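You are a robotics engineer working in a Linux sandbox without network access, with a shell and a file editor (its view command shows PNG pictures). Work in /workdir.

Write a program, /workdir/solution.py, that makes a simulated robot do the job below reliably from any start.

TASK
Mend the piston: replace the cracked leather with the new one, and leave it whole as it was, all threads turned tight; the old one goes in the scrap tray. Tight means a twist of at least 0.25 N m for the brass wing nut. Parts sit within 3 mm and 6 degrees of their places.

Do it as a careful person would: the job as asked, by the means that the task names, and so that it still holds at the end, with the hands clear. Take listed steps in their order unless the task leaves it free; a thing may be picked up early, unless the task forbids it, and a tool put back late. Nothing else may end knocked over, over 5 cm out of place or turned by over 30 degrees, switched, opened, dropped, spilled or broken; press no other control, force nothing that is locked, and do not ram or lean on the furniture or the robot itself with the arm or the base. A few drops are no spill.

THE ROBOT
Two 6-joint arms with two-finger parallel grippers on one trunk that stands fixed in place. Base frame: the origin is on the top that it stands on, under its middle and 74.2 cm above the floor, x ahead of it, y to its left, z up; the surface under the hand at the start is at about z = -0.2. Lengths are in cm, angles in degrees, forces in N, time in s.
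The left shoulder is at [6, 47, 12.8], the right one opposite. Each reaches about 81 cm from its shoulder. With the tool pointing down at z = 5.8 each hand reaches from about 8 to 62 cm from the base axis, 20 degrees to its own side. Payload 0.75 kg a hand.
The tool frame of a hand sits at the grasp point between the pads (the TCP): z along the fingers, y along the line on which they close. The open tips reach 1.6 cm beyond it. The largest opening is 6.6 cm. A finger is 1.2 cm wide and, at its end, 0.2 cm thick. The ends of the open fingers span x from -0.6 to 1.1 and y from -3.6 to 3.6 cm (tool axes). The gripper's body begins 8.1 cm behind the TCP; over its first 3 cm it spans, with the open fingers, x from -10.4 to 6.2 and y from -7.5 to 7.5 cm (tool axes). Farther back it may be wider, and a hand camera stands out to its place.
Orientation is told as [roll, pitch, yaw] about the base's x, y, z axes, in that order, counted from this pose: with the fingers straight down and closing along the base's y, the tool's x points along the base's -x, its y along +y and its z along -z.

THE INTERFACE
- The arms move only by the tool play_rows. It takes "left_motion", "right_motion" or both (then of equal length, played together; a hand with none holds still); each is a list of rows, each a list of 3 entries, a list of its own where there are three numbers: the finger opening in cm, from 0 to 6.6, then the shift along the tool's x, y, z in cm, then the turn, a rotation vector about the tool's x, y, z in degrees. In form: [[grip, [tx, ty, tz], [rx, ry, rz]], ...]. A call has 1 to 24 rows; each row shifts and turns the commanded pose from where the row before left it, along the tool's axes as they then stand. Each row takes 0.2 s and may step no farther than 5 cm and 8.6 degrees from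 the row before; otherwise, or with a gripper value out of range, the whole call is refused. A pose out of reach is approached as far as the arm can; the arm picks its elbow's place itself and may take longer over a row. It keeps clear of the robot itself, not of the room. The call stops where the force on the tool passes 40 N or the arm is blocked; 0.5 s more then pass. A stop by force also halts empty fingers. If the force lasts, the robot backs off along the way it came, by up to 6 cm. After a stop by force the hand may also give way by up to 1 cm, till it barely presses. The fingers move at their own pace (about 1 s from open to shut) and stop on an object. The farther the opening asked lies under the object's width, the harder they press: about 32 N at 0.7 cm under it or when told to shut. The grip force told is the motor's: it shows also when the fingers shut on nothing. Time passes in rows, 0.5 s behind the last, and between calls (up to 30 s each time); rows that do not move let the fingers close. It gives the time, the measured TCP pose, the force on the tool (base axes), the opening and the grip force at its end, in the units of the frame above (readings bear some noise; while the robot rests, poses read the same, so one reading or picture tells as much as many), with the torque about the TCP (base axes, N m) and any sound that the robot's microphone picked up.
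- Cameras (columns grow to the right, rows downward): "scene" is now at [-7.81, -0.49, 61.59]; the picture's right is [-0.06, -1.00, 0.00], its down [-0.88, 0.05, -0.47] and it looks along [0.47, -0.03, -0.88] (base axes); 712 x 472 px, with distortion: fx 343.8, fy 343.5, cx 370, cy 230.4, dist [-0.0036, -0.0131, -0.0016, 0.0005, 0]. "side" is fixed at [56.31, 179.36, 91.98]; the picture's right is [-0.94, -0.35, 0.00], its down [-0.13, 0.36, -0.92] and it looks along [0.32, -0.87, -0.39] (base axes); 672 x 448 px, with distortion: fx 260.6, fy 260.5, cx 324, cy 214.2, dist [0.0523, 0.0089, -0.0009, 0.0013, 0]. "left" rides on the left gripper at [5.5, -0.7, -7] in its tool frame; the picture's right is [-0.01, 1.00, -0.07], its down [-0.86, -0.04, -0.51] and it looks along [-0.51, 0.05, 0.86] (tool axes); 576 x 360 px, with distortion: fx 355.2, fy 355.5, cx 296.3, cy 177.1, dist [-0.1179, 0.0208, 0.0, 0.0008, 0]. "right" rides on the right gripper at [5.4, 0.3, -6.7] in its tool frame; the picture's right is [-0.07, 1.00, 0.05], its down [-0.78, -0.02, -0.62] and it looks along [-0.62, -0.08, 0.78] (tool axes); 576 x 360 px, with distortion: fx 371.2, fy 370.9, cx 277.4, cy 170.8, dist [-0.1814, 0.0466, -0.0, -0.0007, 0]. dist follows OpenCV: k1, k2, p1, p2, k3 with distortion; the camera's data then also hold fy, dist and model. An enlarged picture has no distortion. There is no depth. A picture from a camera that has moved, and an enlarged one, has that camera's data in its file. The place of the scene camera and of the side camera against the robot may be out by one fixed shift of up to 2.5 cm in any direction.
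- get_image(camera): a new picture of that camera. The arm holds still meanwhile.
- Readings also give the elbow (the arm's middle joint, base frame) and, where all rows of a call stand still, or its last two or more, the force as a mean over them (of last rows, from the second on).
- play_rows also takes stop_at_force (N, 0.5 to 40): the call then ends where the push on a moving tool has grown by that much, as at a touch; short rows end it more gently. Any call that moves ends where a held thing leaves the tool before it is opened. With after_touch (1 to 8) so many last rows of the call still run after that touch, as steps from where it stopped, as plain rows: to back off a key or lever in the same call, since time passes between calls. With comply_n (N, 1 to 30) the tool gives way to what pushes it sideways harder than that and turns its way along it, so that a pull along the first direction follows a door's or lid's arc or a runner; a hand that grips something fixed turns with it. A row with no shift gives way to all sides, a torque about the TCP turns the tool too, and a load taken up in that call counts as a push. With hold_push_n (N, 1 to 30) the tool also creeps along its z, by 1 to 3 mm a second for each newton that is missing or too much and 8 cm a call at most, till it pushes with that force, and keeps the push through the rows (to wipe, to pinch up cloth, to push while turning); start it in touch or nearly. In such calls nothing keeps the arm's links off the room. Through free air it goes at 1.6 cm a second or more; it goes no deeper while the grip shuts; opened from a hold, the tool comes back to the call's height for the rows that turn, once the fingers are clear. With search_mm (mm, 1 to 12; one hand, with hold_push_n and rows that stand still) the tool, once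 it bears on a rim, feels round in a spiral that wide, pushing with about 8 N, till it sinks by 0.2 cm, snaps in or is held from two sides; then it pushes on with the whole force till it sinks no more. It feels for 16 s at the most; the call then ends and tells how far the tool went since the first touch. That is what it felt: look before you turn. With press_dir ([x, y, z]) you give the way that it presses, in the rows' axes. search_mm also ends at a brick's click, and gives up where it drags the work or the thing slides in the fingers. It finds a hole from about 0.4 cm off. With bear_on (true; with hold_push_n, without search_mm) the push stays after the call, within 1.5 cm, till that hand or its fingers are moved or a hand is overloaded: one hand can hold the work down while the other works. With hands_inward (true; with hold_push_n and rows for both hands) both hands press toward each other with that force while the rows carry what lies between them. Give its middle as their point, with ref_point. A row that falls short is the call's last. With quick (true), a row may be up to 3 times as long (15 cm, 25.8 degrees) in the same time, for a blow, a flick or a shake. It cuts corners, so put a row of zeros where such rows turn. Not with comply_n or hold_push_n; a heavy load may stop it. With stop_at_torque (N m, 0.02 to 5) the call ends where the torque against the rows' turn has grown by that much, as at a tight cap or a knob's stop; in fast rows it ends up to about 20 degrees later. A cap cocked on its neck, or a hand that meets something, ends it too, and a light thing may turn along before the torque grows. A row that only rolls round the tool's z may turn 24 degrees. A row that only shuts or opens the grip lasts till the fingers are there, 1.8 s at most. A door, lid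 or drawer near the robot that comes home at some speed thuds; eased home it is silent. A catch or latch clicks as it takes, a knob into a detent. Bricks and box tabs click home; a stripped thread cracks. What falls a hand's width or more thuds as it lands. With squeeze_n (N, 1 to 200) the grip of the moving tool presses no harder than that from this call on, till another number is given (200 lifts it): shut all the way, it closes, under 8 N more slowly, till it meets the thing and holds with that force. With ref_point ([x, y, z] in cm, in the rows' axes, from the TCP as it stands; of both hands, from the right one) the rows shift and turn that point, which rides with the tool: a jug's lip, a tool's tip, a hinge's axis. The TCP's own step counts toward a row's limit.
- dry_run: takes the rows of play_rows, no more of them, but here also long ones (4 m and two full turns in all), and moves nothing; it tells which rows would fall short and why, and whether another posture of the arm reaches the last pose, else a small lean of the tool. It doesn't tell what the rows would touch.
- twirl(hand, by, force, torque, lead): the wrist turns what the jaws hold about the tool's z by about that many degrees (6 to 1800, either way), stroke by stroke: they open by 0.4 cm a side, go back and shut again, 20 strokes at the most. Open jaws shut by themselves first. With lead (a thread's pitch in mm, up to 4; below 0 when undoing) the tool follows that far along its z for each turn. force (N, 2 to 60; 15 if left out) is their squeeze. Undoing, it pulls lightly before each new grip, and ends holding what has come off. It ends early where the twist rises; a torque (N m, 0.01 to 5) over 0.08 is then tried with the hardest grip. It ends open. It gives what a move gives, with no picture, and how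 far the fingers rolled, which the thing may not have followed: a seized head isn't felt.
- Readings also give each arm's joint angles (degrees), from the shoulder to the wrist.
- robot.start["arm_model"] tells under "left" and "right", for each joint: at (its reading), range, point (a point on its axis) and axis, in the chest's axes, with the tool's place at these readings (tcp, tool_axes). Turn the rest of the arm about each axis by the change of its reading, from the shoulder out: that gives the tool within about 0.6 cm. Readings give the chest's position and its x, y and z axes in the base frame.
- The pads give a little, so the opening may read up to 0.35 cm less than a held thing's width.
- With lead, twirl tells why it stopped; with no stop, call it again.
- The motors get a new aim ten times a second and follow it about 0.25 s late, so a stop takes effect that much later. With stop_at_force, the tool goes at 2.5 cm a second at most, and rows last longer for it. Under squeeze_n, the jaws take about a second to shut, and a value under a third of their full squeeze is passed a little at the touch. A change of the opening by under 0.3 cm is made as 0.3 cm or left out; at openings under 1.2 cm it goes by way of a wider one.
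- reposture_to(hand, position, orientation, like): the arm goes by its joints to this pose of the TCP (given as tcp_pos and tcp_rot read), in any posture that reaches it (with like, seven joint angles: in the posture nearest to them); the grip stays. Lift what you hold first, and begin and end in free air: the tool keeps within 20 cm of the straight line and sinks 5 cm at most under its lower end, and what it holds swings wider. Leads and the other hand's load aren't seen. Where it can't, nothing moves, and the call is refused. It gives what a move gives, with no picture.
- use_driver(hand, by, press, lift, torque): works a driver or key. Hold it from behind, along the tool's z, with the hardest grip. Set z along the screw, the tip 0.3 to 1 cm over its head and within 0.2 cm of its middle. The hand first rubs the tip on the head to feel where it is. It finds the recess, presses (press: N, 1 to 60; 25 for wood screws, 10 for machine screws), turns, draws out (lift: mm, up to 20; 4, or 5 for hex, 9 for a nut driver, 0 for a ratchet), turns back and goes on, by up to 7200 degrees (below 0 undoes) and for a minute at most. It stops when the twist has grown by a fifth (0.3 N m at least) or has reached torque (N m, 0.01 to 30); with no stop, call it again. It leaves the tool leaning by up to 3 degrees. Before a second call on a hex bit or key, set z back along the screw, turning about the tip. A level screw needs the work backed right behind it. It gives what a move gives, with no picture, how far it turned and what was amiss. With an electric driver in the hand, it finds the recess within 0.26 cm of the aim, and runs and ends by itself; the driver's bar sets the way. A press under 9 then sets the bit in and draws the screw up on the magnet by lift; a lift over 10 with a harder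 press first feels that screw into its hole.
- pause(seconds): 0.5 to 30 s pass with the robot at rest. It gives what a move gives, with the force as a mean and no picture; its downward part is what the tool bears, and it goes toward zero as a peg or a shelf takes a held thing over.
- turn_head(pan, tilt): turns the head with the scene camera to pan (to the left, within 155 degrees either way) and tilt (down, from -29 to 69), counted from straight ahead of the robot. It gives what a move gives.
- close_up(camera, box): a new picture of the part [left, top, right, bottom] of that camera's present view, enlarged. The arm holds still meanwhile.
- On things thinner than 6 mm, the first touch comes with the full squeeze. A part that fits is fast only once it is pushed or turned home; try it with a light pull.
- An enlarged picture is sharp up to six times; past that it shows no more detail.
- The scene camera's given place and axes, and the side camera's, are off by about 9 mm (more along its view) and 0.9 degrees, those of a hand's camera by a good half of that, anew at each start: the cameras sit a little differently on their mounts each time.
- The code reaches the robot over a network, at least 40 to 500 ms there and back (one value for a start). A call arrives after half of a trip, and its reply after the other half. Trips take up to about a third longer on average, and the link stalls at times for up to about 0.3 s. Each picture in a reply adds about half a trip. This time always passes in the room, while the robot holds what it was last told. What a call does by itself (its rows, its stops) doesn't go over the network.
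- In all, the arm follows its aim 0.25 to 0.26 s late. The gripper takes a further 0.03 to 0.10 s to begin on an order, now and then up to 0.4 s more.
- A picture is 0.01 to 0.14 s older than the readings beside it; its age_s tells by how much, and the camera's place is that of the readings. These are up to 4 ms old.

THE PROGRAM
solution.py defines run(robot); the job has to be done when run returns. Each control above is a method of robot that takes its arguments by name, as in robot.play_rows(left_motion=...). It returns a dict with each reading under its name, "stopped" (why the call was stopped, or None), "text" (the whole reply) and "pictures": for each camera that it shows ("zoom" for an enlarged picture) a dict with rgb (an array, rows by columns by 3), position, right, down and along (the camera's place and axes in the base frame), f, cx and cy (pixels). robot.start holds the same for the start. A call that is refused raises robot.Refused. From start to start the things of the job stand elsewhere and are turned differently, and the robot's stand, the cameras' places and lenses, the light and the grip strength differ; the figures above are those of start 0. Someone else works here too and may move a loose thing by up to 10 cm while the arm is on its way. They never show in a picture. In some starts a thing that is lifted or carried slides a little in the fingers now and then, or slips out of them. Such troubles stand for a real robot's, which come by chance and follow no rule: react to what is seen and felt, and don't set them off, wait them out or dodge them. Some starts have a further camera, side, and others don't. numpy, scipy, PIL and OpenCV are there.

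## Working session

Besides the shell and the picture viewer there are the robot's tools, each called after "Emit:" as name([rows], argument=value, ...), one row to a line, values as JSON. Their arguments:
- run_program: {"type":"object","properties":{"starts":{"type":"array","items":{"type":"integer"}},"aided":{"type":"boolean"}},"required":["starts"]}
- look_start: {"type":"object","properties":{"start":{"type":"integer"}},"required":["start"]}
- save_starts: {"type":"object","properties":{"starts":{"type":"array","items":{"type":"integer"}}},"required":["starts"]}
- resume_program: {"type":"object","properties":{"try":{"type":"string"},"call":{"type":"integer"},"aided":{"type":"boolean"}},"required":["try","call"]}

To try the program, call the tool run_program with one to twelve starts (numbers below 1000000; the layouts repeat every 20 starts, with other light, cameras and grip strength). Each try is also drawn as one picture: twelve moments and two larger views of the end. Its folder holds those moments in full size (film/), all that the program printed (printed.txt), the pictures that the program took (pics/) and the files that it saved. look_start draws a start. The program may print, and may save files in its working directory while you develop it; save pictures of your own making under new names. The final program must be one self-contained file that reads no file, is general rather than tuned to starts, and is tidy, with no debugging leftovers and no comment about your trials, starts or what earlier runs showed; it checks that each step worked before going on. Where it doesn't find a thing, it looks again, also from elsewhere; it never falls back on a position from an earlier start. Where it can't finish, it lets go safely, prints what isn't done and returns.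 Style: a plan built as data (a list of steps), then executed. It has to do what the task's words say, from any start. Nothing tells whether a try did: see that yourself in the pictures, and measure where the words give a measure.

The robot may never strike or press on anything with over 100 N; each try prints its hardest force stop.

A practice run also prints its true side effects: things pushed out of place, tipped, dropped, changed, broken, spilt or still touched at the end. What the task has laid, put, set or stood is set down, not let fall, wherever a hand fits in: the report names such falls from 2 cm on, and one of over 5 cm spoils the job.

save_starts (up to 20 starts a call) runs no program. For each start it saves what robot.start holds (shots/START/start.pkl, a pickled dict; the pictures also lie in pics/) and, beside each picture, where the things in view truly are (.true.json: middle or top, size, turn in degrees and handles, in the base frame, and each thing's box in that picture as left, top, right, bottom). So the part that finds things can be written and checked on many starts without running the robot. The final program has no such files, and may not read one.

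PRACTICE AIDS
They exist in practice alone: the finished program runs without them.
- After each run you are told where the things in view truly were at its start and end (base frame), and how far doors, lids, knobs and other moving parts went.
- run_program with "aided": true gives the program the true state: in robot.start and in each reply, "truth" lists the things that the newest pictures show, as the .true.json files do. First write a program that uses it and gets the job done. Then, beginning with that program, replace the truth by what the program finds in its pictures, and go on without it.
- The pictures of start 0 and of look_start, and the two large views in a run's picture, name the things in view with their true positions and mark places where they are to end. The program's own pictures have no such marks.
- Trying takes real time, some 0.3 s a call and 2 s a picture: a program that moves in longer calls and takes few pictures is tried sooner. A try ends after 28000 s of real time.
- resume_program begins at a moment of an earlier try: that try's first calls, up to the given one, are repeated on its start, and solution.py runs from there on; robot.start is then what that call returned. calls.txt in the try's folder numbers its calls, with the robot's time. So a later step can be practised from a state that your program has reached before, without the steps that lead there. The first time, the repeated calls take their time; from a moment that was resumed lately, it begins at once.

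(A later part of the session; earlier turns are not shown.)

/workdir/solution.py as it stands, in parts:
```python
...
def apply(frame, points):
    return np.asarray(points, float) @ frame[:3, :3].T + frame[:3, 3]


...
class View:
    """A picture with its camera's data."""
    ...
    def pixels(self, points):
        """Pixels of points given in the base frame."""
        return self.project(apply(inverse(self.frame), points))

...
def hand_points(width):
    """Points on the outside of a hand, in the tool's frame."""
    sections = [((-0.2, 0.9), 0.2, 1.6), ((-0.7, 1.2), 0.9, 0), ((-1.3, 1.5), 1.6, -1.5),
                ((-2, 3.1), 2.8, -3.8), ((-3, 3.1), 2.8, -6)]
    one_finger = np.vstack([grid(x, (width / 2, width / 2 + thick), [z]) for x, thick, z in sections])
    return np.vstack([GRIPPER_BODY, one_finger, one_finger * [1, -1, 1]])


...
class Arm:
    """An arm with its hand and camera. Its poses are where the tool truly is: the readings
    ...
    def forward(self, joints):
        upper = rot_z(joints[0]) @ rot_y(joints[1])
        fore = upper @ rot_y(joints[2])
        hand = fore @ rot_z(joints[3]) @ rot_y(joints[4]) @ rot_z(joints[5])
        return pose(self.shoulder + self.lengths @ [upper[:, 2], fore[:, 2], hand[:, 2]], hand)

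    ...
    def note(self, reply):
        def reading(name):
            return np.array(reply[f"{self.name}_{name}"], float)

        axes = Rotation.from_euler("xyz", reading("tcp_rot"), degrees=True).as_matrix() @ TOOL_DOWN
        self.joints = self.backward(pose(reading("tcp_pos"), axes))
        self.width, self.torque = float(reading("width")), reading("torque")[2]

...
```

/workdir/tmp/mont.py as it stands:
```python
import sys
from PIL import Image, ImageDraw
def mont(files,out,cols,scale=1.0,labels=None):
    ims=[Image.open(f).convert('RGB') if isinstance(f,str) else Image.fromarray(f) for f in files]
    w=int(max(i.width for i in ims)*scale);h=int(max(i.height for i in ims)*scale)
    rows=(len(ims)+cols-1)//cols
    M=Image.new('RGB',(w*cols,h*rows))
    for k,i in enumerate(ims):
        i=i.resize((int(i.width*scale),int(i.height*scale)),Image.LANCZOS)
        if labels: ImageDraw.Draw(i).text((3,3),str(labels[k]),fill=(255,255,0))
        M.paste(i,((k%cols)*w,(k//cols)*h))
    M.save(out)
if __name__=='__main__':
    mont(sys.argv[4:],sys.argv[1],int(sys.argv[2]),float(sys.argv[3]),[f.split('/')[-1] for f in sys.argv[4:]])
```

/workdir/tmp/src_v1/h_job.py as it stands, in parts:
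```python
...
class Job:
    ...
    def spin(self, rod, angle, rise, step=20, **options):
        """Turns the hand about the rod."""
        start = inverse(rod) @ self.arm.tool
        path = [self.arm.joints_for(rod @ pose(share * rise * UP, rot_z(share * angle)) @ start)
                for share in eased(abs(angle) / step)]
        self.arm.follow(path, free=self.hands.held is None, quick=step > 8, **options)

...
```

```bash
cd /workdir && cat tmp/o.sh tmp/sum.sh; tmp/o.sh 019_start13 175 290 -v -e free -e settle | cut -c1-260
```

```text
#!/bin/bash
# o.sh RUN from to [grep-args]
f=$(ls -d /workdir/runs/*$1 2>/dev/null | tail -1)/out.txt; [ "$1" = r ] && f=/workdir/tmp/replay/out.txt
a=$2; b=$3; shift 3
awk -v a=$a -v b=$b '{if(match($0,/^\[[0-9]+\]/)) n=substr($0,2,RLENGTH-2)+0; if(n>=a&&n<=b)print}' $f | sed "s/'name': '[a-z ]*', //; s/'size.*'yaw'//; s/  */ /g; s/\[ /[/g; s/'foot_top_z'//" | grep "${@:-.}" | cut -c1-170
#!/bin/bash
# sum.sh RUNPREFIX : one block per start
for d in $(ls -dv /workdir/runs/$1_start*); do echo "== $(basename $d) $(tail -1 $d/out.txt | cut -d' ' -f3-) settles>7: $(grep -cE 'settle (8|9|10|11) ' $d/out.txt) enters: $(grep -c 'enter 0.6' $d/out.txt) tight: $(grep ' tight ' $d/out.txt | tail -1 | cut -d' ' -f3,5,6)"
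grep -E 'TROUBLE|off path|REFUSED|Error|NOTE|blocked|passed' $d/out.txt | sed 's/; the commanded.*//' | cut -c1-140 | head -${2:-10}; done
[178] lying brass follower 0.711 [0.06 -0.02 0.18 -0.04 -0.14 0.58] 0.091
[178] STEP 9 scrap cracked leather 354.9
[178] grasp left 12 0.0 20.299
[178] travel [18.33 8.25 18.72] 5 2.133 2.0
[180] rod 0.658 258 [-0.04 0.05 0.04 -0.14 0.09 0. ]
[180] on rod cracked leather 0.601 [-0. -0. 0.01 0.06 -0.03 0. ]
[186] gripped cracked leather 2.724 [-0.04 0.02 0.52] 17.6
[187] lifted [0.01 0.02 17.25] w 5.52 F [-1.3, 2.5, -3.5] T -0.02 spin 2 t 374.7
[187] travel [22.31 -12.74 6.11] 2 0.985 0.982
[189] hold 0.539 [-0.03 0.02 -0.09 -0.09 -0.51 -0.02] 0.999 tips in part [0.08 -0.02 0.6 ] tilt 0.202 0 2
[190] STOPPED play_rows stopped in row 4 (left hand): the force on the tool changed by as much as was asked; the commanded pose now lies on the row's line, as far along a
[191] down 1.72 [21.95 -12.1 2.4 ] w 5.52 F [-0.1, 0.1, 0.4] T 0.0 spin 3 t 384.7
[191] TROUBLE something is in the way of the cracked leather
[193] travel [19.78 31.16 25.79] 1 2.81 2.0
[195] leaflet 0.347 [37.88 -2.4 -0.5 ] 16.0
[195] tray 0.507 [22.3 -12.7 -0.5] 85.966 [12.17 11.23 2.62]
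[196] search new leather 0.819 [22.75 0.17 -0.33] [23.3, 0.2, 0.5]
[197] search brass follower 0.7 [37.98 32.94 -0.58] [38.6, 33.0, 0.9]
[198] search red rubber valve 0.743 [7.86 23.65 -0.13] [8.5, 23.9, 0.3]
[199] search steel valve guard 0.791 [27.6 28.37 -0.62] [28.1, 28.4, 0.4]
[200] search white spacer 0.818 [6.52 14.61 -0.32] [7.1, 14.8, 0.2]
[201] search brass wing nut 0.667 [18.36 22.03 -0.18] [19.1, 22.3, 0.9]
[201] travel [22.32 -12.8 6.19] 1 2.118 2.0
[203] hold 0.536 [-0.01 -0. 0.01 -0.07 0.07 -0.02] 0.999 tips in part [0.08 -0.01 0.6 ] tilt 0.268 0 2
[204] STOPPED play_rows stopped in row 2 (left hand): the force on the tool changed by as much as was asked; the commanded pose now lies on the row's line, as far along a
[205] STOPPED play_rows stopped in row 3 (left hand): the force on the tool changed by as much as was asked; the commanded pose now lies on the row's line, as far along a
[205] down 4.26 [22.15 -12.85 4.9 ] w 5.52 F [2.1, -9.7, 0.8] T -0.01 spin 2 t 409.7
[205] TROUBLE something is in the way of the cracked leather
[206] travel [19.78 31.16 25.79] 1 2.071 1.871
[208] leaflet 0.347 [37.88 -2.4 -0.5 ] 16.0
[208] tray 0.46 [22.04 -12.58 -0.5 ] 85.546 [12.05 11.53 3.24]
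[209] search new leather 0.813 [22.76 0.17 -0.35] [23.3, 0.2, 0.5]
[210] search brass follower 0.71 [38.04 32.99 -0.65] [38.6, 33.0, 0.9]
[211] search red rubber valve 0.756 [7.82 23.57 0.07] [8.5, 23.9, 0.3]
[212] search steel valve guard 0.789 [27.65 28.41 -0.7 ] [28.1, 28.4, 0.4]
[213] search white spacer 0.813 [6.48 14.57 -0.16] [7.1, 14.8, 0.2]
[214] search brass wing nut 0.667 [18.31 21.98 -0.05] [19.1, 22.3, 0.9]
[214] travel [22.06 -12.68 6.19] 1 2.17 2.0
[216] hold 0.534 [0. 0. -0. 0.05 -0.03 -0.02] 0.999 tips in part [0.08 -0.02 0.6 ] tilt 0.278 0 2
[217] down -0.23 [21.89 -12.44 0.46] w 5.52 F [3.0, -7.6, 2.0] T 0.02 spin 2 t 429.9
[220] lying cracked leather 0.633 [0.04 -0.02 0.08 0.06 0.07 -0.04] -0.048
[220] travel [19.78 31.16 25.79] 1 1.753 1.553
[222] leaflet 0.347 [37.88 -2.4 -0.5 ] 16.0
[222] tray 0.507 [22.35 -12.71 -0.5 ] 85.737 [12.12 11.31 2.58]
[223] search cracked leather 0.642 [22.32 -12.48 -0.2 ] [22.7, -12.4, 0.9]
[223] STEP 10 mount new leather 437.7
[223] grasp left 0 0.0 4.986
[223] travel [22.88 -0.16 5.81] 3 1.94 1.74
[225] lying new leather 0.842 [0.06 -0.01 -0.36 0.26 0.37 0. ] -0.21
[228] gripped new leather 2.734 [0.08 -0.03 0.54] 17.8
[229] travel [18.45 7.88 18.26] 4 0.75 0.728
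[231] hold 0.646 [0.11 0.01 -0.1 -0.26 -0.49 -0.14] 1.0 tips in part [-0.05 -0.01 0.64] tilt 0.535 1 1
[231] rod 0.651 124 [-0.02 0.05 0.04 -0.06 -0. 0.13]
[237] enter 0.6 0.07 [0.02 0.06] [0.04 -0.04 15.7 ] w 5.54 F [-0.7, -2.1, -0.1] T 0.04 spin 2 t 462.4
[238] enter 1.2 -0.00 [0.05 0.03] [0.01 -0.02 15.05] w 5.54 F [0.6, -1.5, 0.2] T -0.03 spin 2 t 464.6
[239] seated 0.21 [0. -0.03 8.04] w 5.54 F [-0.1, -1.5, 13.1] T 0.02 spin 2 t 469.0
[242] rod 0.682 399 [-0.06 0.03 0.09 -0.27 0.21 0.31]
[242] on rod new leather 0.769 [0.01 -0.01 0.04 0.12 -0.14 -0. ]
[242] STEP 11 mount brass follower 472.4
[242] grasp left 0 0.0 9.8
[242] travel [38.36 32.85 6.67] 7 2.346 2.0
[245] lying brass follower 0.72 [-0.01 0.07 0.23 0.13 -0.04 0.24] 0.077
[247] gripped brass follower 1.885 [0.12 -0.05 1.72] 18.2
[248] travel [18.47 7.81 19.44] 4 0.662 0.6
[250] hold 0.678 [0.03 -0.03 -0.1 0.5 0.55 0.57] 0.999 tips in part [0.03 -0.05 1.82] tilt 1.055 0 1
[250] rod 0.735 164 [-0.07 -0.03 0.03 0.15 -0.04 0.21]
[255] enter 0.6 0.06 [-0.05 -0.03] [-0.02 0.03 16.86] w 3.82 F [0.0, -1.0, -1.0] T 0.02 spin 3 t 496.9
[256] enter 1.2 -0.09 [-0.06 -0.03] [-0.02 0.03 16.13] w 3.82 F [0.4, -2.4, 0.0] T -0.02 spin 3 t 499.1
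[257] seated 0.08 [-0.14 -0.01 9.48] w 3.82 F [0.2, -3.7, 11.5] T -0.01 spin 3 t 503.4
[260] rod 0.671 525 [-0.05 0.02 0.1 -0.3 0.13 0.44]
[260] on rod brass follower 0.834 [0.04 -0.01 0.08 0.17 -0.65 0.89]
[260] STEP 12 mount red rubber valve 507.1
[260] grasp left 0 0.0 0.478
[260] travel [7.84 23.22 6.28] 3 2.086 2.0
[262] lying red rubber valve 0.682 [0.27 0.6 -0.52 0.63 -0.25 0.04] 0.042
[264] STOPPED play_rows stopped in row 2 (left hand): the held thing left the tool; the commanded pose is now the measured one
[264] TROUBLE stopped in row 2 (left hand): the held thing left the tool; the commanded pose is now the measured one
[268] travel [19.78 31.16 25.79] 1 2.868 2.0
[270] leaflet 0.347 [37.88 -2.4 -0.5 ] 16.0
[270] tray 0.497 [22.35 -12.7 -0.5 ] 85.697 [12.1 11.31 2.6 ]
[271] search cracked leather 0.642 [22.28 -12.46 -0.15] [22.7, -12.4, 0.9]
[272] search red rubber valve 0.739 [7.92 23.68 -0.14] [8.6, 24.0, 0.3]
[273] search steel valve guard 0.79 [27.67 28.42 -0.74] [28.1, 28.4, 0.4]
[274] search white spacer 0.836 [6.46 14.54 -0.05] [7.1, 14.8, 0.2]
[275] search brass wing nut 0.676 [18.28 21.95 0.01] [19.1, 22.3, 0.9]
[275] grasp left 0 0.0 0.478
[275] travel [7.95 23.33 6.07] 1 3.233 2.0
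[277] lying red rubber valve 0.716 [0.21 0.49 -0.32 0.64 -0.31 0.01] 0.042
[279] gripped red rubber valve 0.898 [0.04 -0.04 0.63] 3.4
[280] travel [18.44 7.89 18.36] 4 0.8 0.6
[282] hold 0.636 [-0.01 0.01 -0.08 0.06 1.56 0.85] 0.826 tips in part [0.03 -0.01 0.72] tilt 1.683 0 1
[282] rod 0.722 357 [-0.08 -0.01 0.05 0.18 -0.03 0.35]
[284] enter 0.6 0.18 [0. 0.02] [-0.03 -0.02 15.89] w 1.84 F [2.3, -4.3, 7.5] T 0.0 spin 3 t 547.5
[285] enter 1.2 0.79 [0.04 0.02] [-0.06 -0.02 15.9 ] w 1.84 F [0.3, -1.6, 12.6] T -0.01 spin 2 t 549.6
[287] hold 0.66 [-0. -0. 0.26 -0.06 1.37 -0.49] 0.843 tips in part [0.02 -0.01 0.46] tilt 1.437 0 1
[287] rod 0.714 369 [-0.05 -0.03 0.07 0.19 -0.04 0.34]
```

```bash
cd /workdir && cat tmp/show.py tmp/tr.py; ls runs | tail -30; ls runs/019_start13 | head -20
```

```text
import sys,glob;sys.path.insert(0,'/workdir/tmp')
from mont import mont
from PIL import Image
import numpy as np
# show.py run cols scale calls...   (c=crop)
run=glob.glob(f'/workdir/runs/*{sys.argv[1]}')[-1] if sys.argv[1]!='r' else '/workdir/tmp/replay'
cols=int(sys.argv[2]);sc=sys.argv[3];crop=sc.endswith('c');sc=float(sc.rstrip('c'))
fs=sorted(glob.glob(run+'/s0*.jpg')+glob.glob(run+'/s1*.jpg'));num=lambda f:int(f.split('/')[-1][1:5])
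sel=[]
for a in sys.argv[4:]:
    lo,hi=(a.split('-')*2)[:2];sel+=[f for f in fs if int(lo)<=num(f)<=int(hi)]
ims=[np.array(Image.open(f)) for f in sel or fs]
if crop: ims=[i[0:620,280:880] for i in ims]
mont(ims,'/workdir/tmp/a.jpg',cols,sc);print(len(ims))
# tr.py RUN from to names...
import sys,glob,pickle
L=pickle.load(open(glob.glob(f'/workdir/runs/*{sys.argv[1]}')[-1]+'/log.pkl','rb'))
for i in range(int(sys.argv[2]),min(int(sys.argv[3])+1,len(L))):
    r=L[i][2];print(i,L[i][0][:4],*[(o['centre'],o['yaw'],o['tilt']) for n in sys.argv[4:] for o in r.get('truth') or [] if n in o['name'] and 'centre' in o],[r.get(h+'_force') for h in('left','right') if h+'_motion' in L[i][1]])
010_start13
011_start13
012_start0
012_start13
012_start2
012_start4
013_start2
014_start2
015_start0
015_start1
016_start10
016_start11
016_start2
016_start3
016_start4
016_start5
016_start6
016_start7
016_start8
016_start9
017_start5
018_start5
019_start12
019_start13
019_start14
019_start15
019_start16
019_start17
019_start18
019_start19
calls.txt
film
film.png
log.pkl
out.txt
pics
printed.txt
s0009_001.jpg
s0011_002.jpg
s0013_003.jpg
s0015_004.jpg
s0019_005.jpg
s0021_006.jpg
s0023_007.jpg
s0025_008.jpg
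s0026_009.jpg
s0027_010.jpg
s0029_011.jpg
s0029_012.jpg
s0035_013.jpg
```

```bash
cd /workdir && python - <<'E'
import pickle,numpy as np
L=pickle.load(open('runs/019_start13/log.pkl','rb'))
print([o for o in L[0][2]['truth']])
for i in [187,188,189,190,191,192,193,201,202,203,204,205,206,215,216,217]:
    r=L[i][2]
    print(i,L[i][0],r.get('left_tcp_pos'),r.get('left_tcp_rot'),r.get('left_elbow'),r.get('left_force'),r.get('left_joint angles'),[ (o['centre'],o['yaw']) for o in r.get('truth') or [] if 'leaflet' in o['name']])
E
ls runs/019_start13/film; python tmp/show.py 019_start13 2 0.5 189 195 203 216
```

```text
[{'name': 'new leather', 'centre': [23.3, 0.2, 0.5], 'size': [5.8, 5.8, 1.6], 'yaw': -141.0, 'tilt': 0, 'foot_top_z': [-0.3, 1.3]}, {'name': 'brass follower', 'centre': [18.8, 8.3, 8.9], 'size': [4.5, 4.3, 2.4], 'yaw': -85.0, 'tilt': 0, 'foot_top_z': [7.7, 10.2]}, {'name': 'red rubber valve', 'centre': [18.8, 8.3, 10.8], 'size': [4.4, 4.2, 1.3], 'yaw': -85.0, 'tilt': 0, 'foot_top_z': [10.2, 11.5]}, {'name': 'steel valve guard', 'centre': [18.8, 8.3, 12.2], 'size': [4.3, 4.1, 1.4], 'yaw': -85.0, 'tilt': 0, 'foot_top_z': [11.5, 12.9]}, {'name': 'white spacer', 'centre': [18.8, 8.3, 13.5], 'size': [2.3, 2.2, 1.1], 'yaw': -85.0, 'tilt': 0, 'foot_top_z': [12.9, 14.0]}, {'name': 'brass wing nut', 'centre': [18.8, 8.3, 15.3], 'size': [5.2, 2.1, 2.6], 'yaw': -85.0, 'tilt': 0, 'foot_top_z': [14.0, 16.6]}, {'name': 'cracked leather', 'centre': [18.8, 8.3, 8.1], 'size': [5.8, 5.8, 1.6], 'yaw': -85.0, 'tilt': 0, 'foot_top_z': [7.3, 8.9]}, {'name': 'scrap tray', 'top': [22.8, -12.8, 0.1], 'size': [10.9, 9.8], 'yaw': -95.0}, {'name': 'scrap tray', 'centre': [22.8, -12.8, 1.1], 'size': [12.2, 11.3, 2.9], 'yaw': -95.0, 'tilt': 0, 'foot_top_z': [-0.3, 2.6]}, {'name': 'piston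 leaflet', 'centre': [47.0, -0.1, 13.5], 'size': [43.9, 20.1, 27.8], 'yaw': -72.0, 'tilt': 0, 'foot_top_z': [-0.3, 27.4]}]
187 play_rows [18.73, 7.91, 18.79] [2.9, -12.9, -76.2] [8.0, 40.41, 42.59] [-1.3, 2.5, -3.5] [73.0, 1.9, 0.0, 96.5, -2.3, 68.7, -2.4] [([47.5, 0.4, 13.5], -74.0)]
188 play_rows [22.58, -12.83, 5.98] [2.7, -12.5, -78.0] [13.09, 20.2, 25.72] [3.0, -12.7, 0.2] [75.2, 53.7, 0.0, 36.8, -2.1, 76.8, -2.3] [([47.5, 0.4, 13.5], -74.0)]
189 get_image None None None None None [([47.5, 0.4, 13.5], -74.0)]
190 play_rows [22.54, -12.47, 4.7] [3.0, -11.4, -78.2] [13.1, 20.19, 25.6] [-0.3, 1.1, -0.1] [75.2, 53.9, 0.0, 38.7, -2.5, 75.8, -2.3] [([47.5, 0.4, 13.5], -74.0)]
191 play_rows [22.51, -12.56, 4.08] [2.9, -11.7, -78.5] [13.1, 20.1, 25.61] [-0.1, 0.1, 0.4] [75.3, 54.1, 0.0, 39.7, -2.3, 74.5, -2.6] [([47.5, 0.4, 13.5], -74.0)]
192 play_rows [22.52, -12.26, 7.7] [3.1, -11.0, -78.3] [13.09, 20.2, 25.81] [1.0, -4.2, -0.5] [75.2, 53.6, 0.0, 33.5, -2.5, 81.7, -2.7] [([47.5, 0.4, 13.5], -74.0)]
193 reposture_to [22.51, -12.23, 7.69] [3.0, -10.9, -78.3] [13.09, 20.2, 25.81] [-1.2, 4.7, -1.8] [75.2, 53.6, 0.0, 33.5, -2.5, 81.8, -2.7] [([47.5, 0.4, 13.5], -74.0)]
201 close_up None None None None None [([47.5, 0.4, 13.5], -74.0)]
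202 play_rows [22.55, -13.16, 6.61] [2.7, -12.7, -78.1] [13.1, 19.92, 25.11] [-3.1, 12.6, -1.9] [75.3, 55.0, 0.0, 33.2, -2.1, 79.0, -2.4] [([47.5, 0.4, 13.5], -74.0)]
203 get_image None None None None None [([47.5, 0.4, 13.5], -74.0)]
204 play_rows [22.62, -13.2, 5.68] [3.0, -12.8, -78.3] [13.1, 19.88, 25.21] [3.0, -9.8, 1.7] [75.3, 54.9, 0.0, 35.1, -2.4, 77.1, -2.4] [([47.5, 0.4, 13.5], -74.0)]
205 play_rows [22.68, -13.24, 6.61] [3.2, -14.1, -78.1] [12.99, 20.29, 26.01] [2.1, -9.7, 0.8] [75.3, 53.2, 0.0, 36.8, -2.6, 75.8, -2.1] [([47.5, 0.4, 13.5], -74.0)]
206 reposture_to [22.68, -13.23, 6.59] [3.2, -14.1, -78.1] [12.99, 20.29, 26.01] [0.3, -2.4, 0.6] [75.3, 53.3, 0.0, 36.8, -2.6, 75.8, -2.1] [([47.5, 0.4, 13.5], -74.0)]
215 play_rows [22.23, -12.9, 6.48] [3.1, -12.4, -78.4] [12.9, 20.12, 25.7] [-2.4, 10.8, -2.2] [75.6, 53.9, 0.0, 35.5, -2.5, 78.1, -2.2] [([47.5, 0.4, 13.5], -74.0)]
216 get_image None None None None None [([47.5, 0.4, 13.5], -74.0)]
217 play_rows [22.43, -12.91, 2.15] [3.0, -12.4, -78.6] [13.01, 19.91, 25.2] [3.0, -7.6, 2.0] [75.4, 55.0, 0.0, 41.8, -2.5, 70.8, -2.3] [([47.5, 0.4, 13.5], -74.0)]
00_0s.png
01_38s.png
02_73s.png
03_128s.png
04_183s.png
05_260s.png
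06_367s.png
07_438s.png
08_553s.png
09_680s.png
10_802s.png
11_866s.png
7
```

View /workdir/tmp/a.jpg

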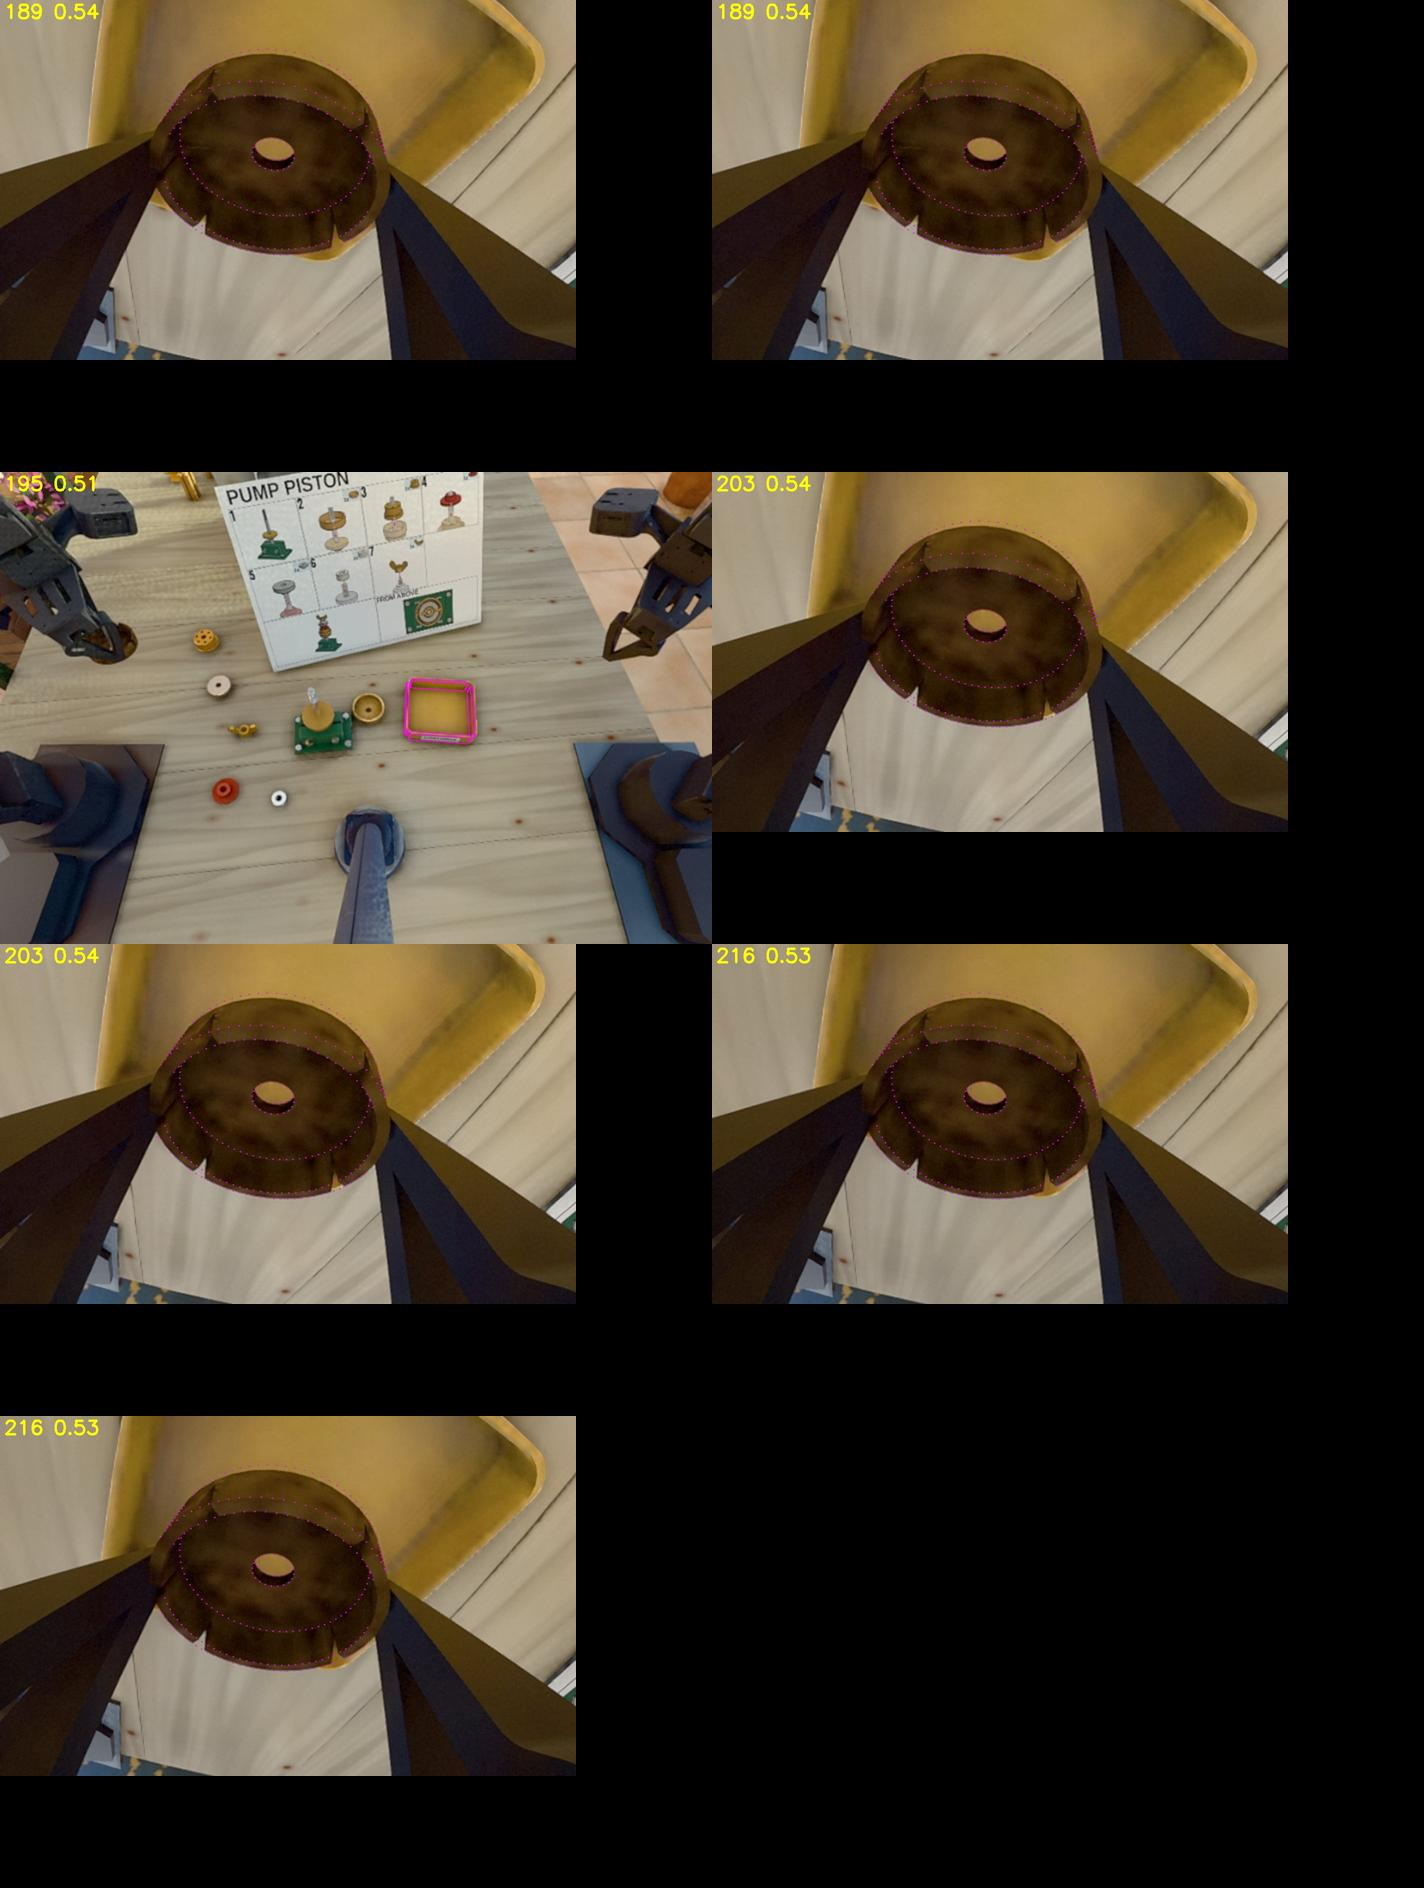

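```bash
cd /workdir && python - <<'E'
import pickle,numpy as np
L=pickle.load(open('runs/019_start13/log.pkl','rb'))
prev=None
for i in range(len(L)):
    r=L[i][2]
    s=[ (o['centre'],o['yaw']) for o in r.get('truth') or [] if 'leaflet' in o['name']]
    if s and s!=prev:
        print(i,L[i][0],r.get('left_tcp_pos'),r.get('left_tcp_rot'),r.get('right_tcp_pos'),r.get('right_tcp_rot'),s); prev=s
E
tmp/o.sh 019_start13 160 178 -v -e free -e settle; grep leaflet runs/019_start13/out.txt | head -4
```

```text
0 start [30.33, 18.37, 31.6] [0.6, 0.5, -0.1] [26.72, -11.33, 31.47] [-0.8, 0.4, 0.0] [([47.0, -0.1, 13.5], -72.0)]
172 play_rows [38.72, 33.0, 6.7] [2.3, -0.7, -27.8] [20.44, -30.6, 25.92] [0.5, -6.2, 45.5] [([47.5, 0.4, 13.5], -74.0), ([75.5, 11.4, 13.5], 105.0)]
179 play_rows [18.93, 7.99, 18.99] [3.0, -12.8, -76.0] [20.44, -30.6, 25.92] [0.5, -6.2, 45.5] [([47.5, 0.4, 13.5], -74.0)]
244 play_rows [38.97, 32.95, 6.64] [2.4, -1.0, -27.9] [20.43, -30.6, 25.92] [0.5, -6.2, 45.5] [([47.5, 0.4, 13.5], -74.0), ([75.5, 11.4, 13.5], 105.0)]
249 play_rows [18.99, 7.44, 19.24] [2.4, -0.9, -76.6] [20.43, -30.6, 25.92] [0.5, -6.2, 45.5] [([47.5, 0.4, 13.5], -74.0)]
[161] hold 0.673 [-0.02 0.01 -0.08 0.31 2.33 -0.66] 1.002 tips in part [0. -0.01 0.57] tilt 2.115 0 1
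[162] STOPPED play_rows stopped in row 12 (left hand): the force on the tool changed by as much as was asked; the commanded pose now lies on the row's line, as far along 
[162] down 0.19 [7.95 23.77 0.41] w 2.16 F [0.5, 1.4, 0.2] T -0.01 spin 3 t 322.2
[166] lying red rubber valve 0.697 [-0.04 0.02 0.14 0.13 0.59 0. ] -0.016
[166] STEP 8 lay_aside brass follower 326.0
[166] grasp left 0 0.0 9.8
[166] travel [18.44 7.92 19.85] 3 2.274 2.0
[168] rod 0.645 552 [-0.02 0.01 0.09 -0.02 -0.1 0.16]
[168] on rod brass follower 0.768 [0. -0.02 0.07 -0.13 0.46 0.02]
[170] gripped brass follower 1.895 [0.09 0. 1.59] 17.7
[171] lifted [0.11 -0.01 17.99] w 3.82 F [-0.8, 2.5, -4.2] T 0.04 spin 2 t 341.4
[171] travel [38.24 32.9 6.7 ] 4 0.707 0.698
[173] hold 0.653 [-0.01 0.01 -0.2 0.54 -0.63 0.02] 0.999 tips in part [0.11 0.02 1.79] tilt 0.927 0 1
[174] STOPPED play_rows stopped in row 12 (left hand): the force on the tool changed by as much as was asked; the commanded pose now lies on the row's line, as far along 
[174] down 0.26 [37.47 32.62 1.68] w 3.82 F [0.9, -0.7, 5.7] T 0.01 spin 2 t 351.2
[178] lying brass follower 0.711 [0.06 -0.02 0.18 -0.04 -0.14 0.58] 0.091
[178] STEP 9 scrap cracked leather 354.9
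[178] grasp left 12 0.0 20.299
[178] travel [18.33 8.25 18.72] 5 2.133 2.0
[8] leaflet 0.345 [37.38 -1.79  0.  ] 18.0
[26] leaflet 0.348 [37.61 -3.29 -0.5 ] 18.0
[195] leaflet 0.347 [37.88 -2.4  -0.5 ] 16.0
[208] leaflet 0.347 [37.88 -2.4  -0.5 ] 16.0
```

```bash
cd /workdir && cat tmp/replay.py; cat > tmp/t3.py <<'E'
import sys,pickle,numpy as np,cv2
sys.path.insert(0,'/workdir')
import solution as S
L=pickle.load(open('/workdir/runs/019_start13/log.pkl','rb'))
class R: start=L[0][2]
out=[]
for idx,cam in ((0,'scene'),(195,'scene'),(0,'side')):
    r=L[idx][2]
    if cam not in r['pictures']: continue
    v=S.View(r['pictures'][cam])
    im=cv2.resize(v.rgb,None,fx=2,fy=2,interpolation=cv2.INTER_CUBIC)
    im=cv2.LUT(im,(255*(np.arange(256)/255.)**0.6).astype(np.uint8))
    for n in ('left','right'):
        a=S.Arm(R,n)
        for k in range(idx,-1,-1):
            if n+'_tcp_pos' in L[k][2]: a.note(L[k][2]);break
        for p in v.pixels(S.apply(a.forward(a.joints),S.hand_points(a.width))):
            cv2.circle(im,tuple(int(x) for x in p*2),1,(255,0,255),-1)
    out.append(im[:500] if cam=='scene' else cv2.resize(im[300:650,400:1112],None,fx=2,fy=2))
cv2.imwrite('/workdir/tmp/a.jpg',np.vstack(out)[...,::-1])
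E
python tmp/t3.py
```

```text
# replay.py RUN : runs the current solution.py on the logged replies
import sys,glob,pickle,os,shutil
run=glob.glob(f'/workdir/runs/*{sys.argv[1]}')[-1]
L=pickle.load(open(run+'/log.pkl','rb'))
class Done(BaseException): pass
class Fake:
    class Refused(Exception): pass
    start=L[0][2];i=0
    def __getattr__(s,n):
        def call(**k):
            s.i+=1
            if s.i>=len(L) or s.i>int((sys.argv+[9999])[2]): raise Done
            if L[s.i][0]!=n: print('diverged at',s.i,n,L[s.i][0]);raise Done
            if 'refused' in L[s.i][2]: raise s.Refused(L[s.i][2]['refused'])
            return L[s.i][2]
        return call
g={'__name__':'__main__'};exec(compile(open('/workdir/solution.py').read(),'solution.py','exec'),g)
shutil.rmtree('/workdir/tmp/replay',True);os.makedirs('/workdir/tmp/replay');g['_DIR']='/workdir/tmp/replay'
try: g['run'](Fake())
except Done: pass
```

View /workdir/tmp/a.jpg

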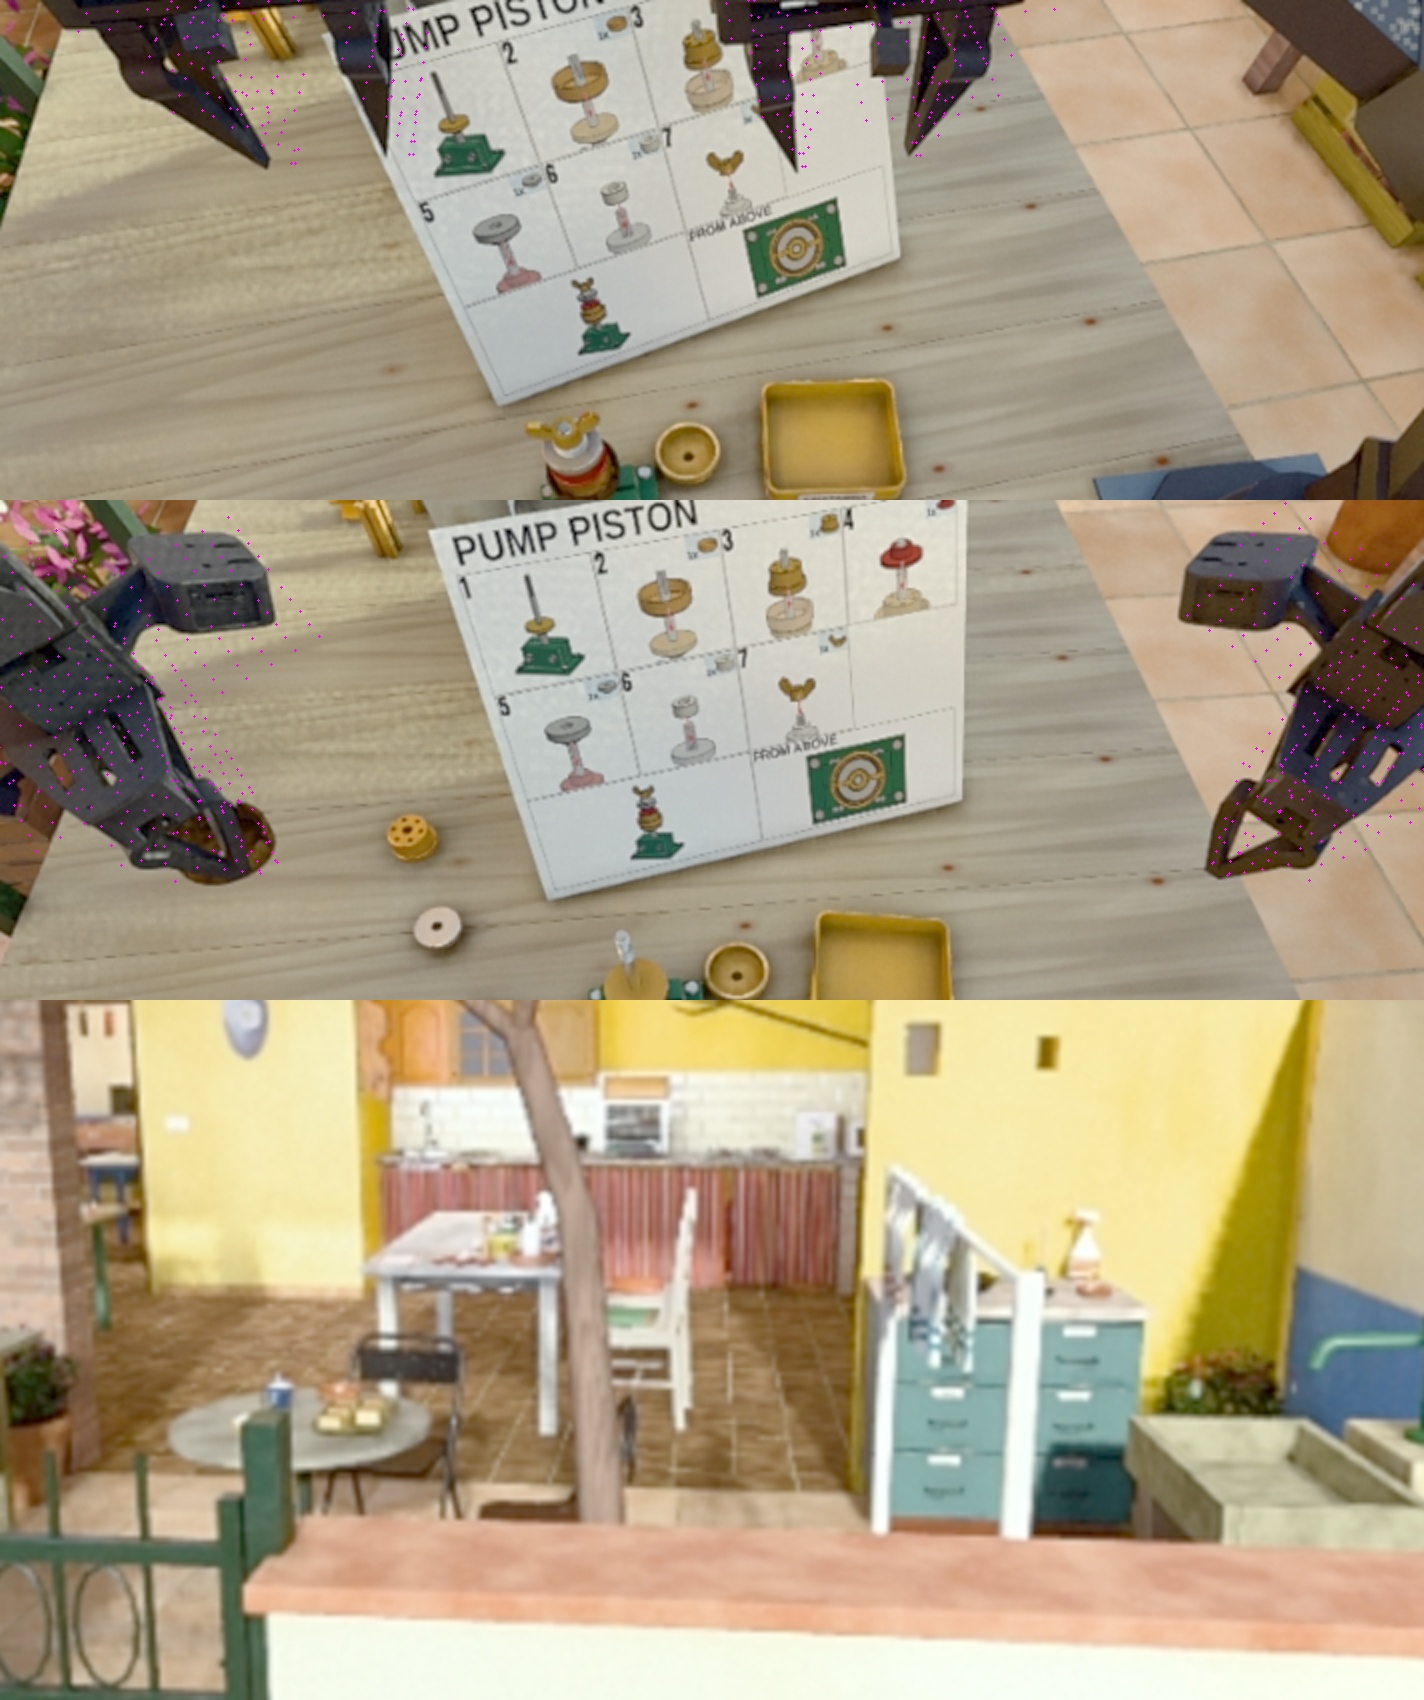

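```bash
cd /workdir && cat > tmp/valve.sh <<'E'
#!/bin/bash
for d in $(ls -dv /workdir/runs/$1_start*); do echo "== $(basename $d)"; awk '/STEP 12 /{f=1} /STEP 13 /{f=0} f' $d/out.txt | grep -E 'gripped|hold|enter|seated|TROUBLE|on rod' | sed 's/  */ /g; s/\[ /[/g; s/red rubber valve//; s/ spin.*//; s/tips in part//' | cut -c1-110 | head -${2:-40}; done
E
chmod +x tmp/valve.sh; tmp/valve.sh 019 14
```

```text
== 019_start12
[214] gripped  0.921 [0.03 -0.05 0.64] 2.5
[217] hold 0.609 [0.01 0. -0.08 0.39 1.49 -1.45] 0.87  [-0. 0. 0.72] tilt 1.333 1 1
[219] enter 0.6 0.20 [0. -0.02] [-0.01 -0.01 15.91] w 1.95 F [1.3, 2.1, 1.8] T 0.01
[220] enter 1.2 -0.21 [0.02 -0.01] [0.01 -0.02 14.94] w 2.16 F [-0.2, 0.6, -0.1] T 0.02
[221] seated 0.30 [0.02 -0.03 10.98] w 2.16 F [1.1, 2.9, 10.1] T -0.05
[224] on rod  0.694 [-0.02 -0. 0.1 -0.12 0.59 0. ]
== 019_start13
[264] TROUBLE stopped in row 2 (left hand): the held thing left the tool; the commanded pose is now the measur
[279] gripped  0.898 [0.04 -0.04 0.63] 3.4
[282] hold 0.636 [-0.01 0.01 -0.08 0.06 1.56 0.85] 0.826  [0.03 -0.01 0.72] tilt 1.683 0 1
[284] enter 0.6 0.18 [0. 0.02] [-0.03 -0.02 15.89] w 1.84 F [2.3, -4.3, 7.5] T 0.0
[285] enter 1.2 0.79 [0.04 0.02] [-0.06 -0.02 15.9 ] w 1.84 F [0.3, -1.6, 12.6] T -0.01
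[287] hold 0.66 [-0. -0. 0.26 -0.06 1.37 -0.49] 0.843  [0.02 -0.01 0.46] tilt 1.437 0 1
[291] enter 0.6 0.44 [-0. 0.06] [-0. -0.06 15.89] w 1.84 F [1.0, 1.2, 10.1] T 0.04
[293] hold 0.653 [-0.02 -0. 0.03 -0. 0.11 -0.6 ] 0.839  [0.04 -0.01 0.42] tilt 0.126 2 1
[295] enter 0.6 0.47 [0.09 0.04] [-0.12 -0.06 15.88] w 1.84 F [-0.5, -1.3, 9.3] T 0.01
[297] hold 0.662 [-0. 0. 0. 0.1 0.04 0.69] 0.84  [0.05 -0.01 0.42] tilt 0.39 2 1
[305] enter 0.6 0.49 [0. 0.04] [-0.04 -0.04 15.91] w 1.84 F [2.0, 0.3, 8.0] T -0.03
[307] hold 0.668 [-0. -0. 0.01 -0.1 0. -0.47] 0.839  [0.05 -0.01 0.41] tilt 0.339 2 1
[312] enter 0.6 0.50 [0. 0.14] [-0.02 -0.14 15.91] w 1.84 F [0.0, -1.4, 11.5] T -0.03
[314] hold 0.652 [0. -0. 0. -0.11 -0.08 -0.64] 0.84  [0.05 -0. 0.41] tilt 0.239 2 1
== 019_start14
[257] TROUBLE stopped in row 2 (left hand): the held thing left the tool; the commanded pose is now the measur
[272] gripped  0.961 [-0.13 0.03 0.63] 1.4
[275] hold 0.6 [0.01 -0. -0.16 0.33 1.16 0.96] 0.919  [-0.15 0. 0.79] tilt 1.214 1 1
[277] enter 0.6 -0.03 [-0.06 0.01] [0.18 0.08 15.74] w 2.14 F [1.3, -5.8, 1.7] T 0.02
[278] enter 1.2 -0.31 [-0.04 -0.01] [0.15 0.09 14.92] w 2.23 F [3.1, -5.9, 0.2] T 0.01
[279] seated 0.18 [0.05 0.08 10.9 ] w 2.23 F [1.1, -4.6, 9.0] T 0.03
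[282] on rod  0.656 [-0.01 0.02 0.07 -0.29 -0.3 -0. ]
== 019_start15
[220] gripped  0.892 [0.03 0.01 0.54] 1.7
[223] hold 0.641 [-0.03 0. -0.03 0.22 1.56 0.31] 0.816  [0.02 -0. 0.57] tilt 1.934 1 1
[225] enter 0.6 0.17 [-0.02 0.02] [0.01 -0.01 15.75] w 1.78 F [-1.1, 2.0, -1.5] T -0.01
[226] enter 1.2 0.09 [-0.02 -0.02] [-0.01 0.02 15.02] w 2.0 F [-2.4, 2.7, -1.9] T 0.01
[227] seated 0.16 [-0.04 0. 10.78] w 1.96 F [2.5, -2.0, 9.6] T -0.02
[230] on rod  0.595 [0.06 0.03 0.13 0.22 -0.7 0. ]
== 019_start16
[230] gripped  0.943 [-0. 0.05 0.61] 1.9
[233] hold 0.646 [0.03 -0.01 -0.08 0.19 1.51 -1.29] 0.859  [-0.05 0. 0.69] tilt 1.404 1 1
[236] enter 0.6 0.01 [0.04 -0.02] [0.01 0.03 15.71] w 1.82 F [0.2, 1.3, -0.5] T 0.0
[237] enter 1.2 -0.04 [0.07 -0.03] [-0.02 0.02 15.01] w 2.01 F [-0.5, 1.3, 0.5] T -0.05
[238] seated -0.04 [0.02 0.01 10.68] w 2.01 F [2.0, -1.9, 2.3] T -0.06
[241] on rod  0.652 [0.05 0.03 0.13 0.48 -0.72 -0. ]
== 019_start17
[203] gripped  0.946 [0.04 0.06 0.62] 2.1
[206] hold 0.574 [0.04 0. -0.14 -0.13 1.41 0.71] 0.869  [-0.01 -0. 0.77] tilt 1.387 1 1
[209] enter 0.6 0.04 [-0.02 0.03] [0.04 -0.02 15.8 ] w 1.94 F [0.7, -2.8, 1.5] T -0.02
[210] enter 1.2 -0.19 [0.02 -0.02] [-0.01 0.02 14.97] w 2.12 F [0.7, -1.0, 0.1] T -0.01
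[211] seated 0.10 [-0.01 -0.02 10.88] w 2.12 F [0.5, -3.8, 5.0] T -0.04
[214] on rod  0.631 [-0.01 -0.03 0.06 -0.55 0.19 -0. ]
== 019_start18
[208] gripped  0.901 [0.03 0.07 0.53] 1.7
[211] hold 0.598 [0.03 -0.01 -0.12 -0.63 0.87 -3.05] 0.828  [-0.01 -0. 0.64] tilt 1.198 1 1
[224] enter 0.6 0.27 [0.01 0.09] [0.02 -0.1 15.94] w 1.66 F [0.3, 1.6, 1.6] T -0.02
[225] enter 1.2 0.17 [0.08 -0.02] [-0.08 0.01 15.18] w 1.93 F [0.5, -4.1, 1.2] T 0.02
[226] seated 0.08 [-0.08 -0.01 10.78] w 1.93 F [1.3, -1.0, 0.0] T 0.01
[229] on rod  0.625 [-0. -0. 0.07 -0.38 -0.54 0. ]
== 019_start19
[210] gripped  0.894 [0.05 0.08 0.62] 2.0
[213] hold 0.556 [0.05 -0.01 -0.21 0.04 -0.76 0.17] 0.822  [0.01 0.01 0.83] tilt 0.479 0 1
[215] enter 0.6 0.27 [0.03 -0.01] [0.04 -0.01 16.13] w 1.66 F [-1.3, -1.7, -0.1] T -0.01
[216] enter 1.2 0.67 [0.06 -0. ] [0.07 -0.01 15.92] w 1.7 F [1.2, 3.7, 9.3] T 0.0
[218] hold 0.54 [0.05 0.01 0.21 0.23 -0.72 -1.87] 0.845  [-0.04 0. 0.62] tilt 1.014 0 2
[220] enter 0.6 0.29 [0.04 -0.1 ] [-0.03 -0.1 15.94] w 1.66 F [1.3, 2.7, 9.4] T 0.0
[221] enter 1.2 0.90 [0.06 -0.09] [-0.02 -0.09 15.94] w 1.66 F [1.1, 0.3, 10.0] T 0.03
[223] hold 0.576 [-0.07 -0.01 0.12 -0.16 0.52 1.48] 0.826  [0.03 0.01 0.5 ] tilt 0.545 1 1
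[225] enter 0.6 0.39 [0.18 0.04] [0.23 -0.01 15.9 ] w 1.76 F [0.2, 1.9, 3.6] T -0.01
[226] enter 1.2 -0.04 [0.13 0.01] [0.17 -0.03 14.8 ] w 1.98 F [-0.7, 0.5, 0.8] T -0.02
[227] seated 0.14 [0.09 0.03 10.68] w 1.98 F [0.3, 1.0, 4.0] T 0.0
[230] on rod  0.624 [-0.07 0.01 0.16 -0.42 0.29 -0. ]
```

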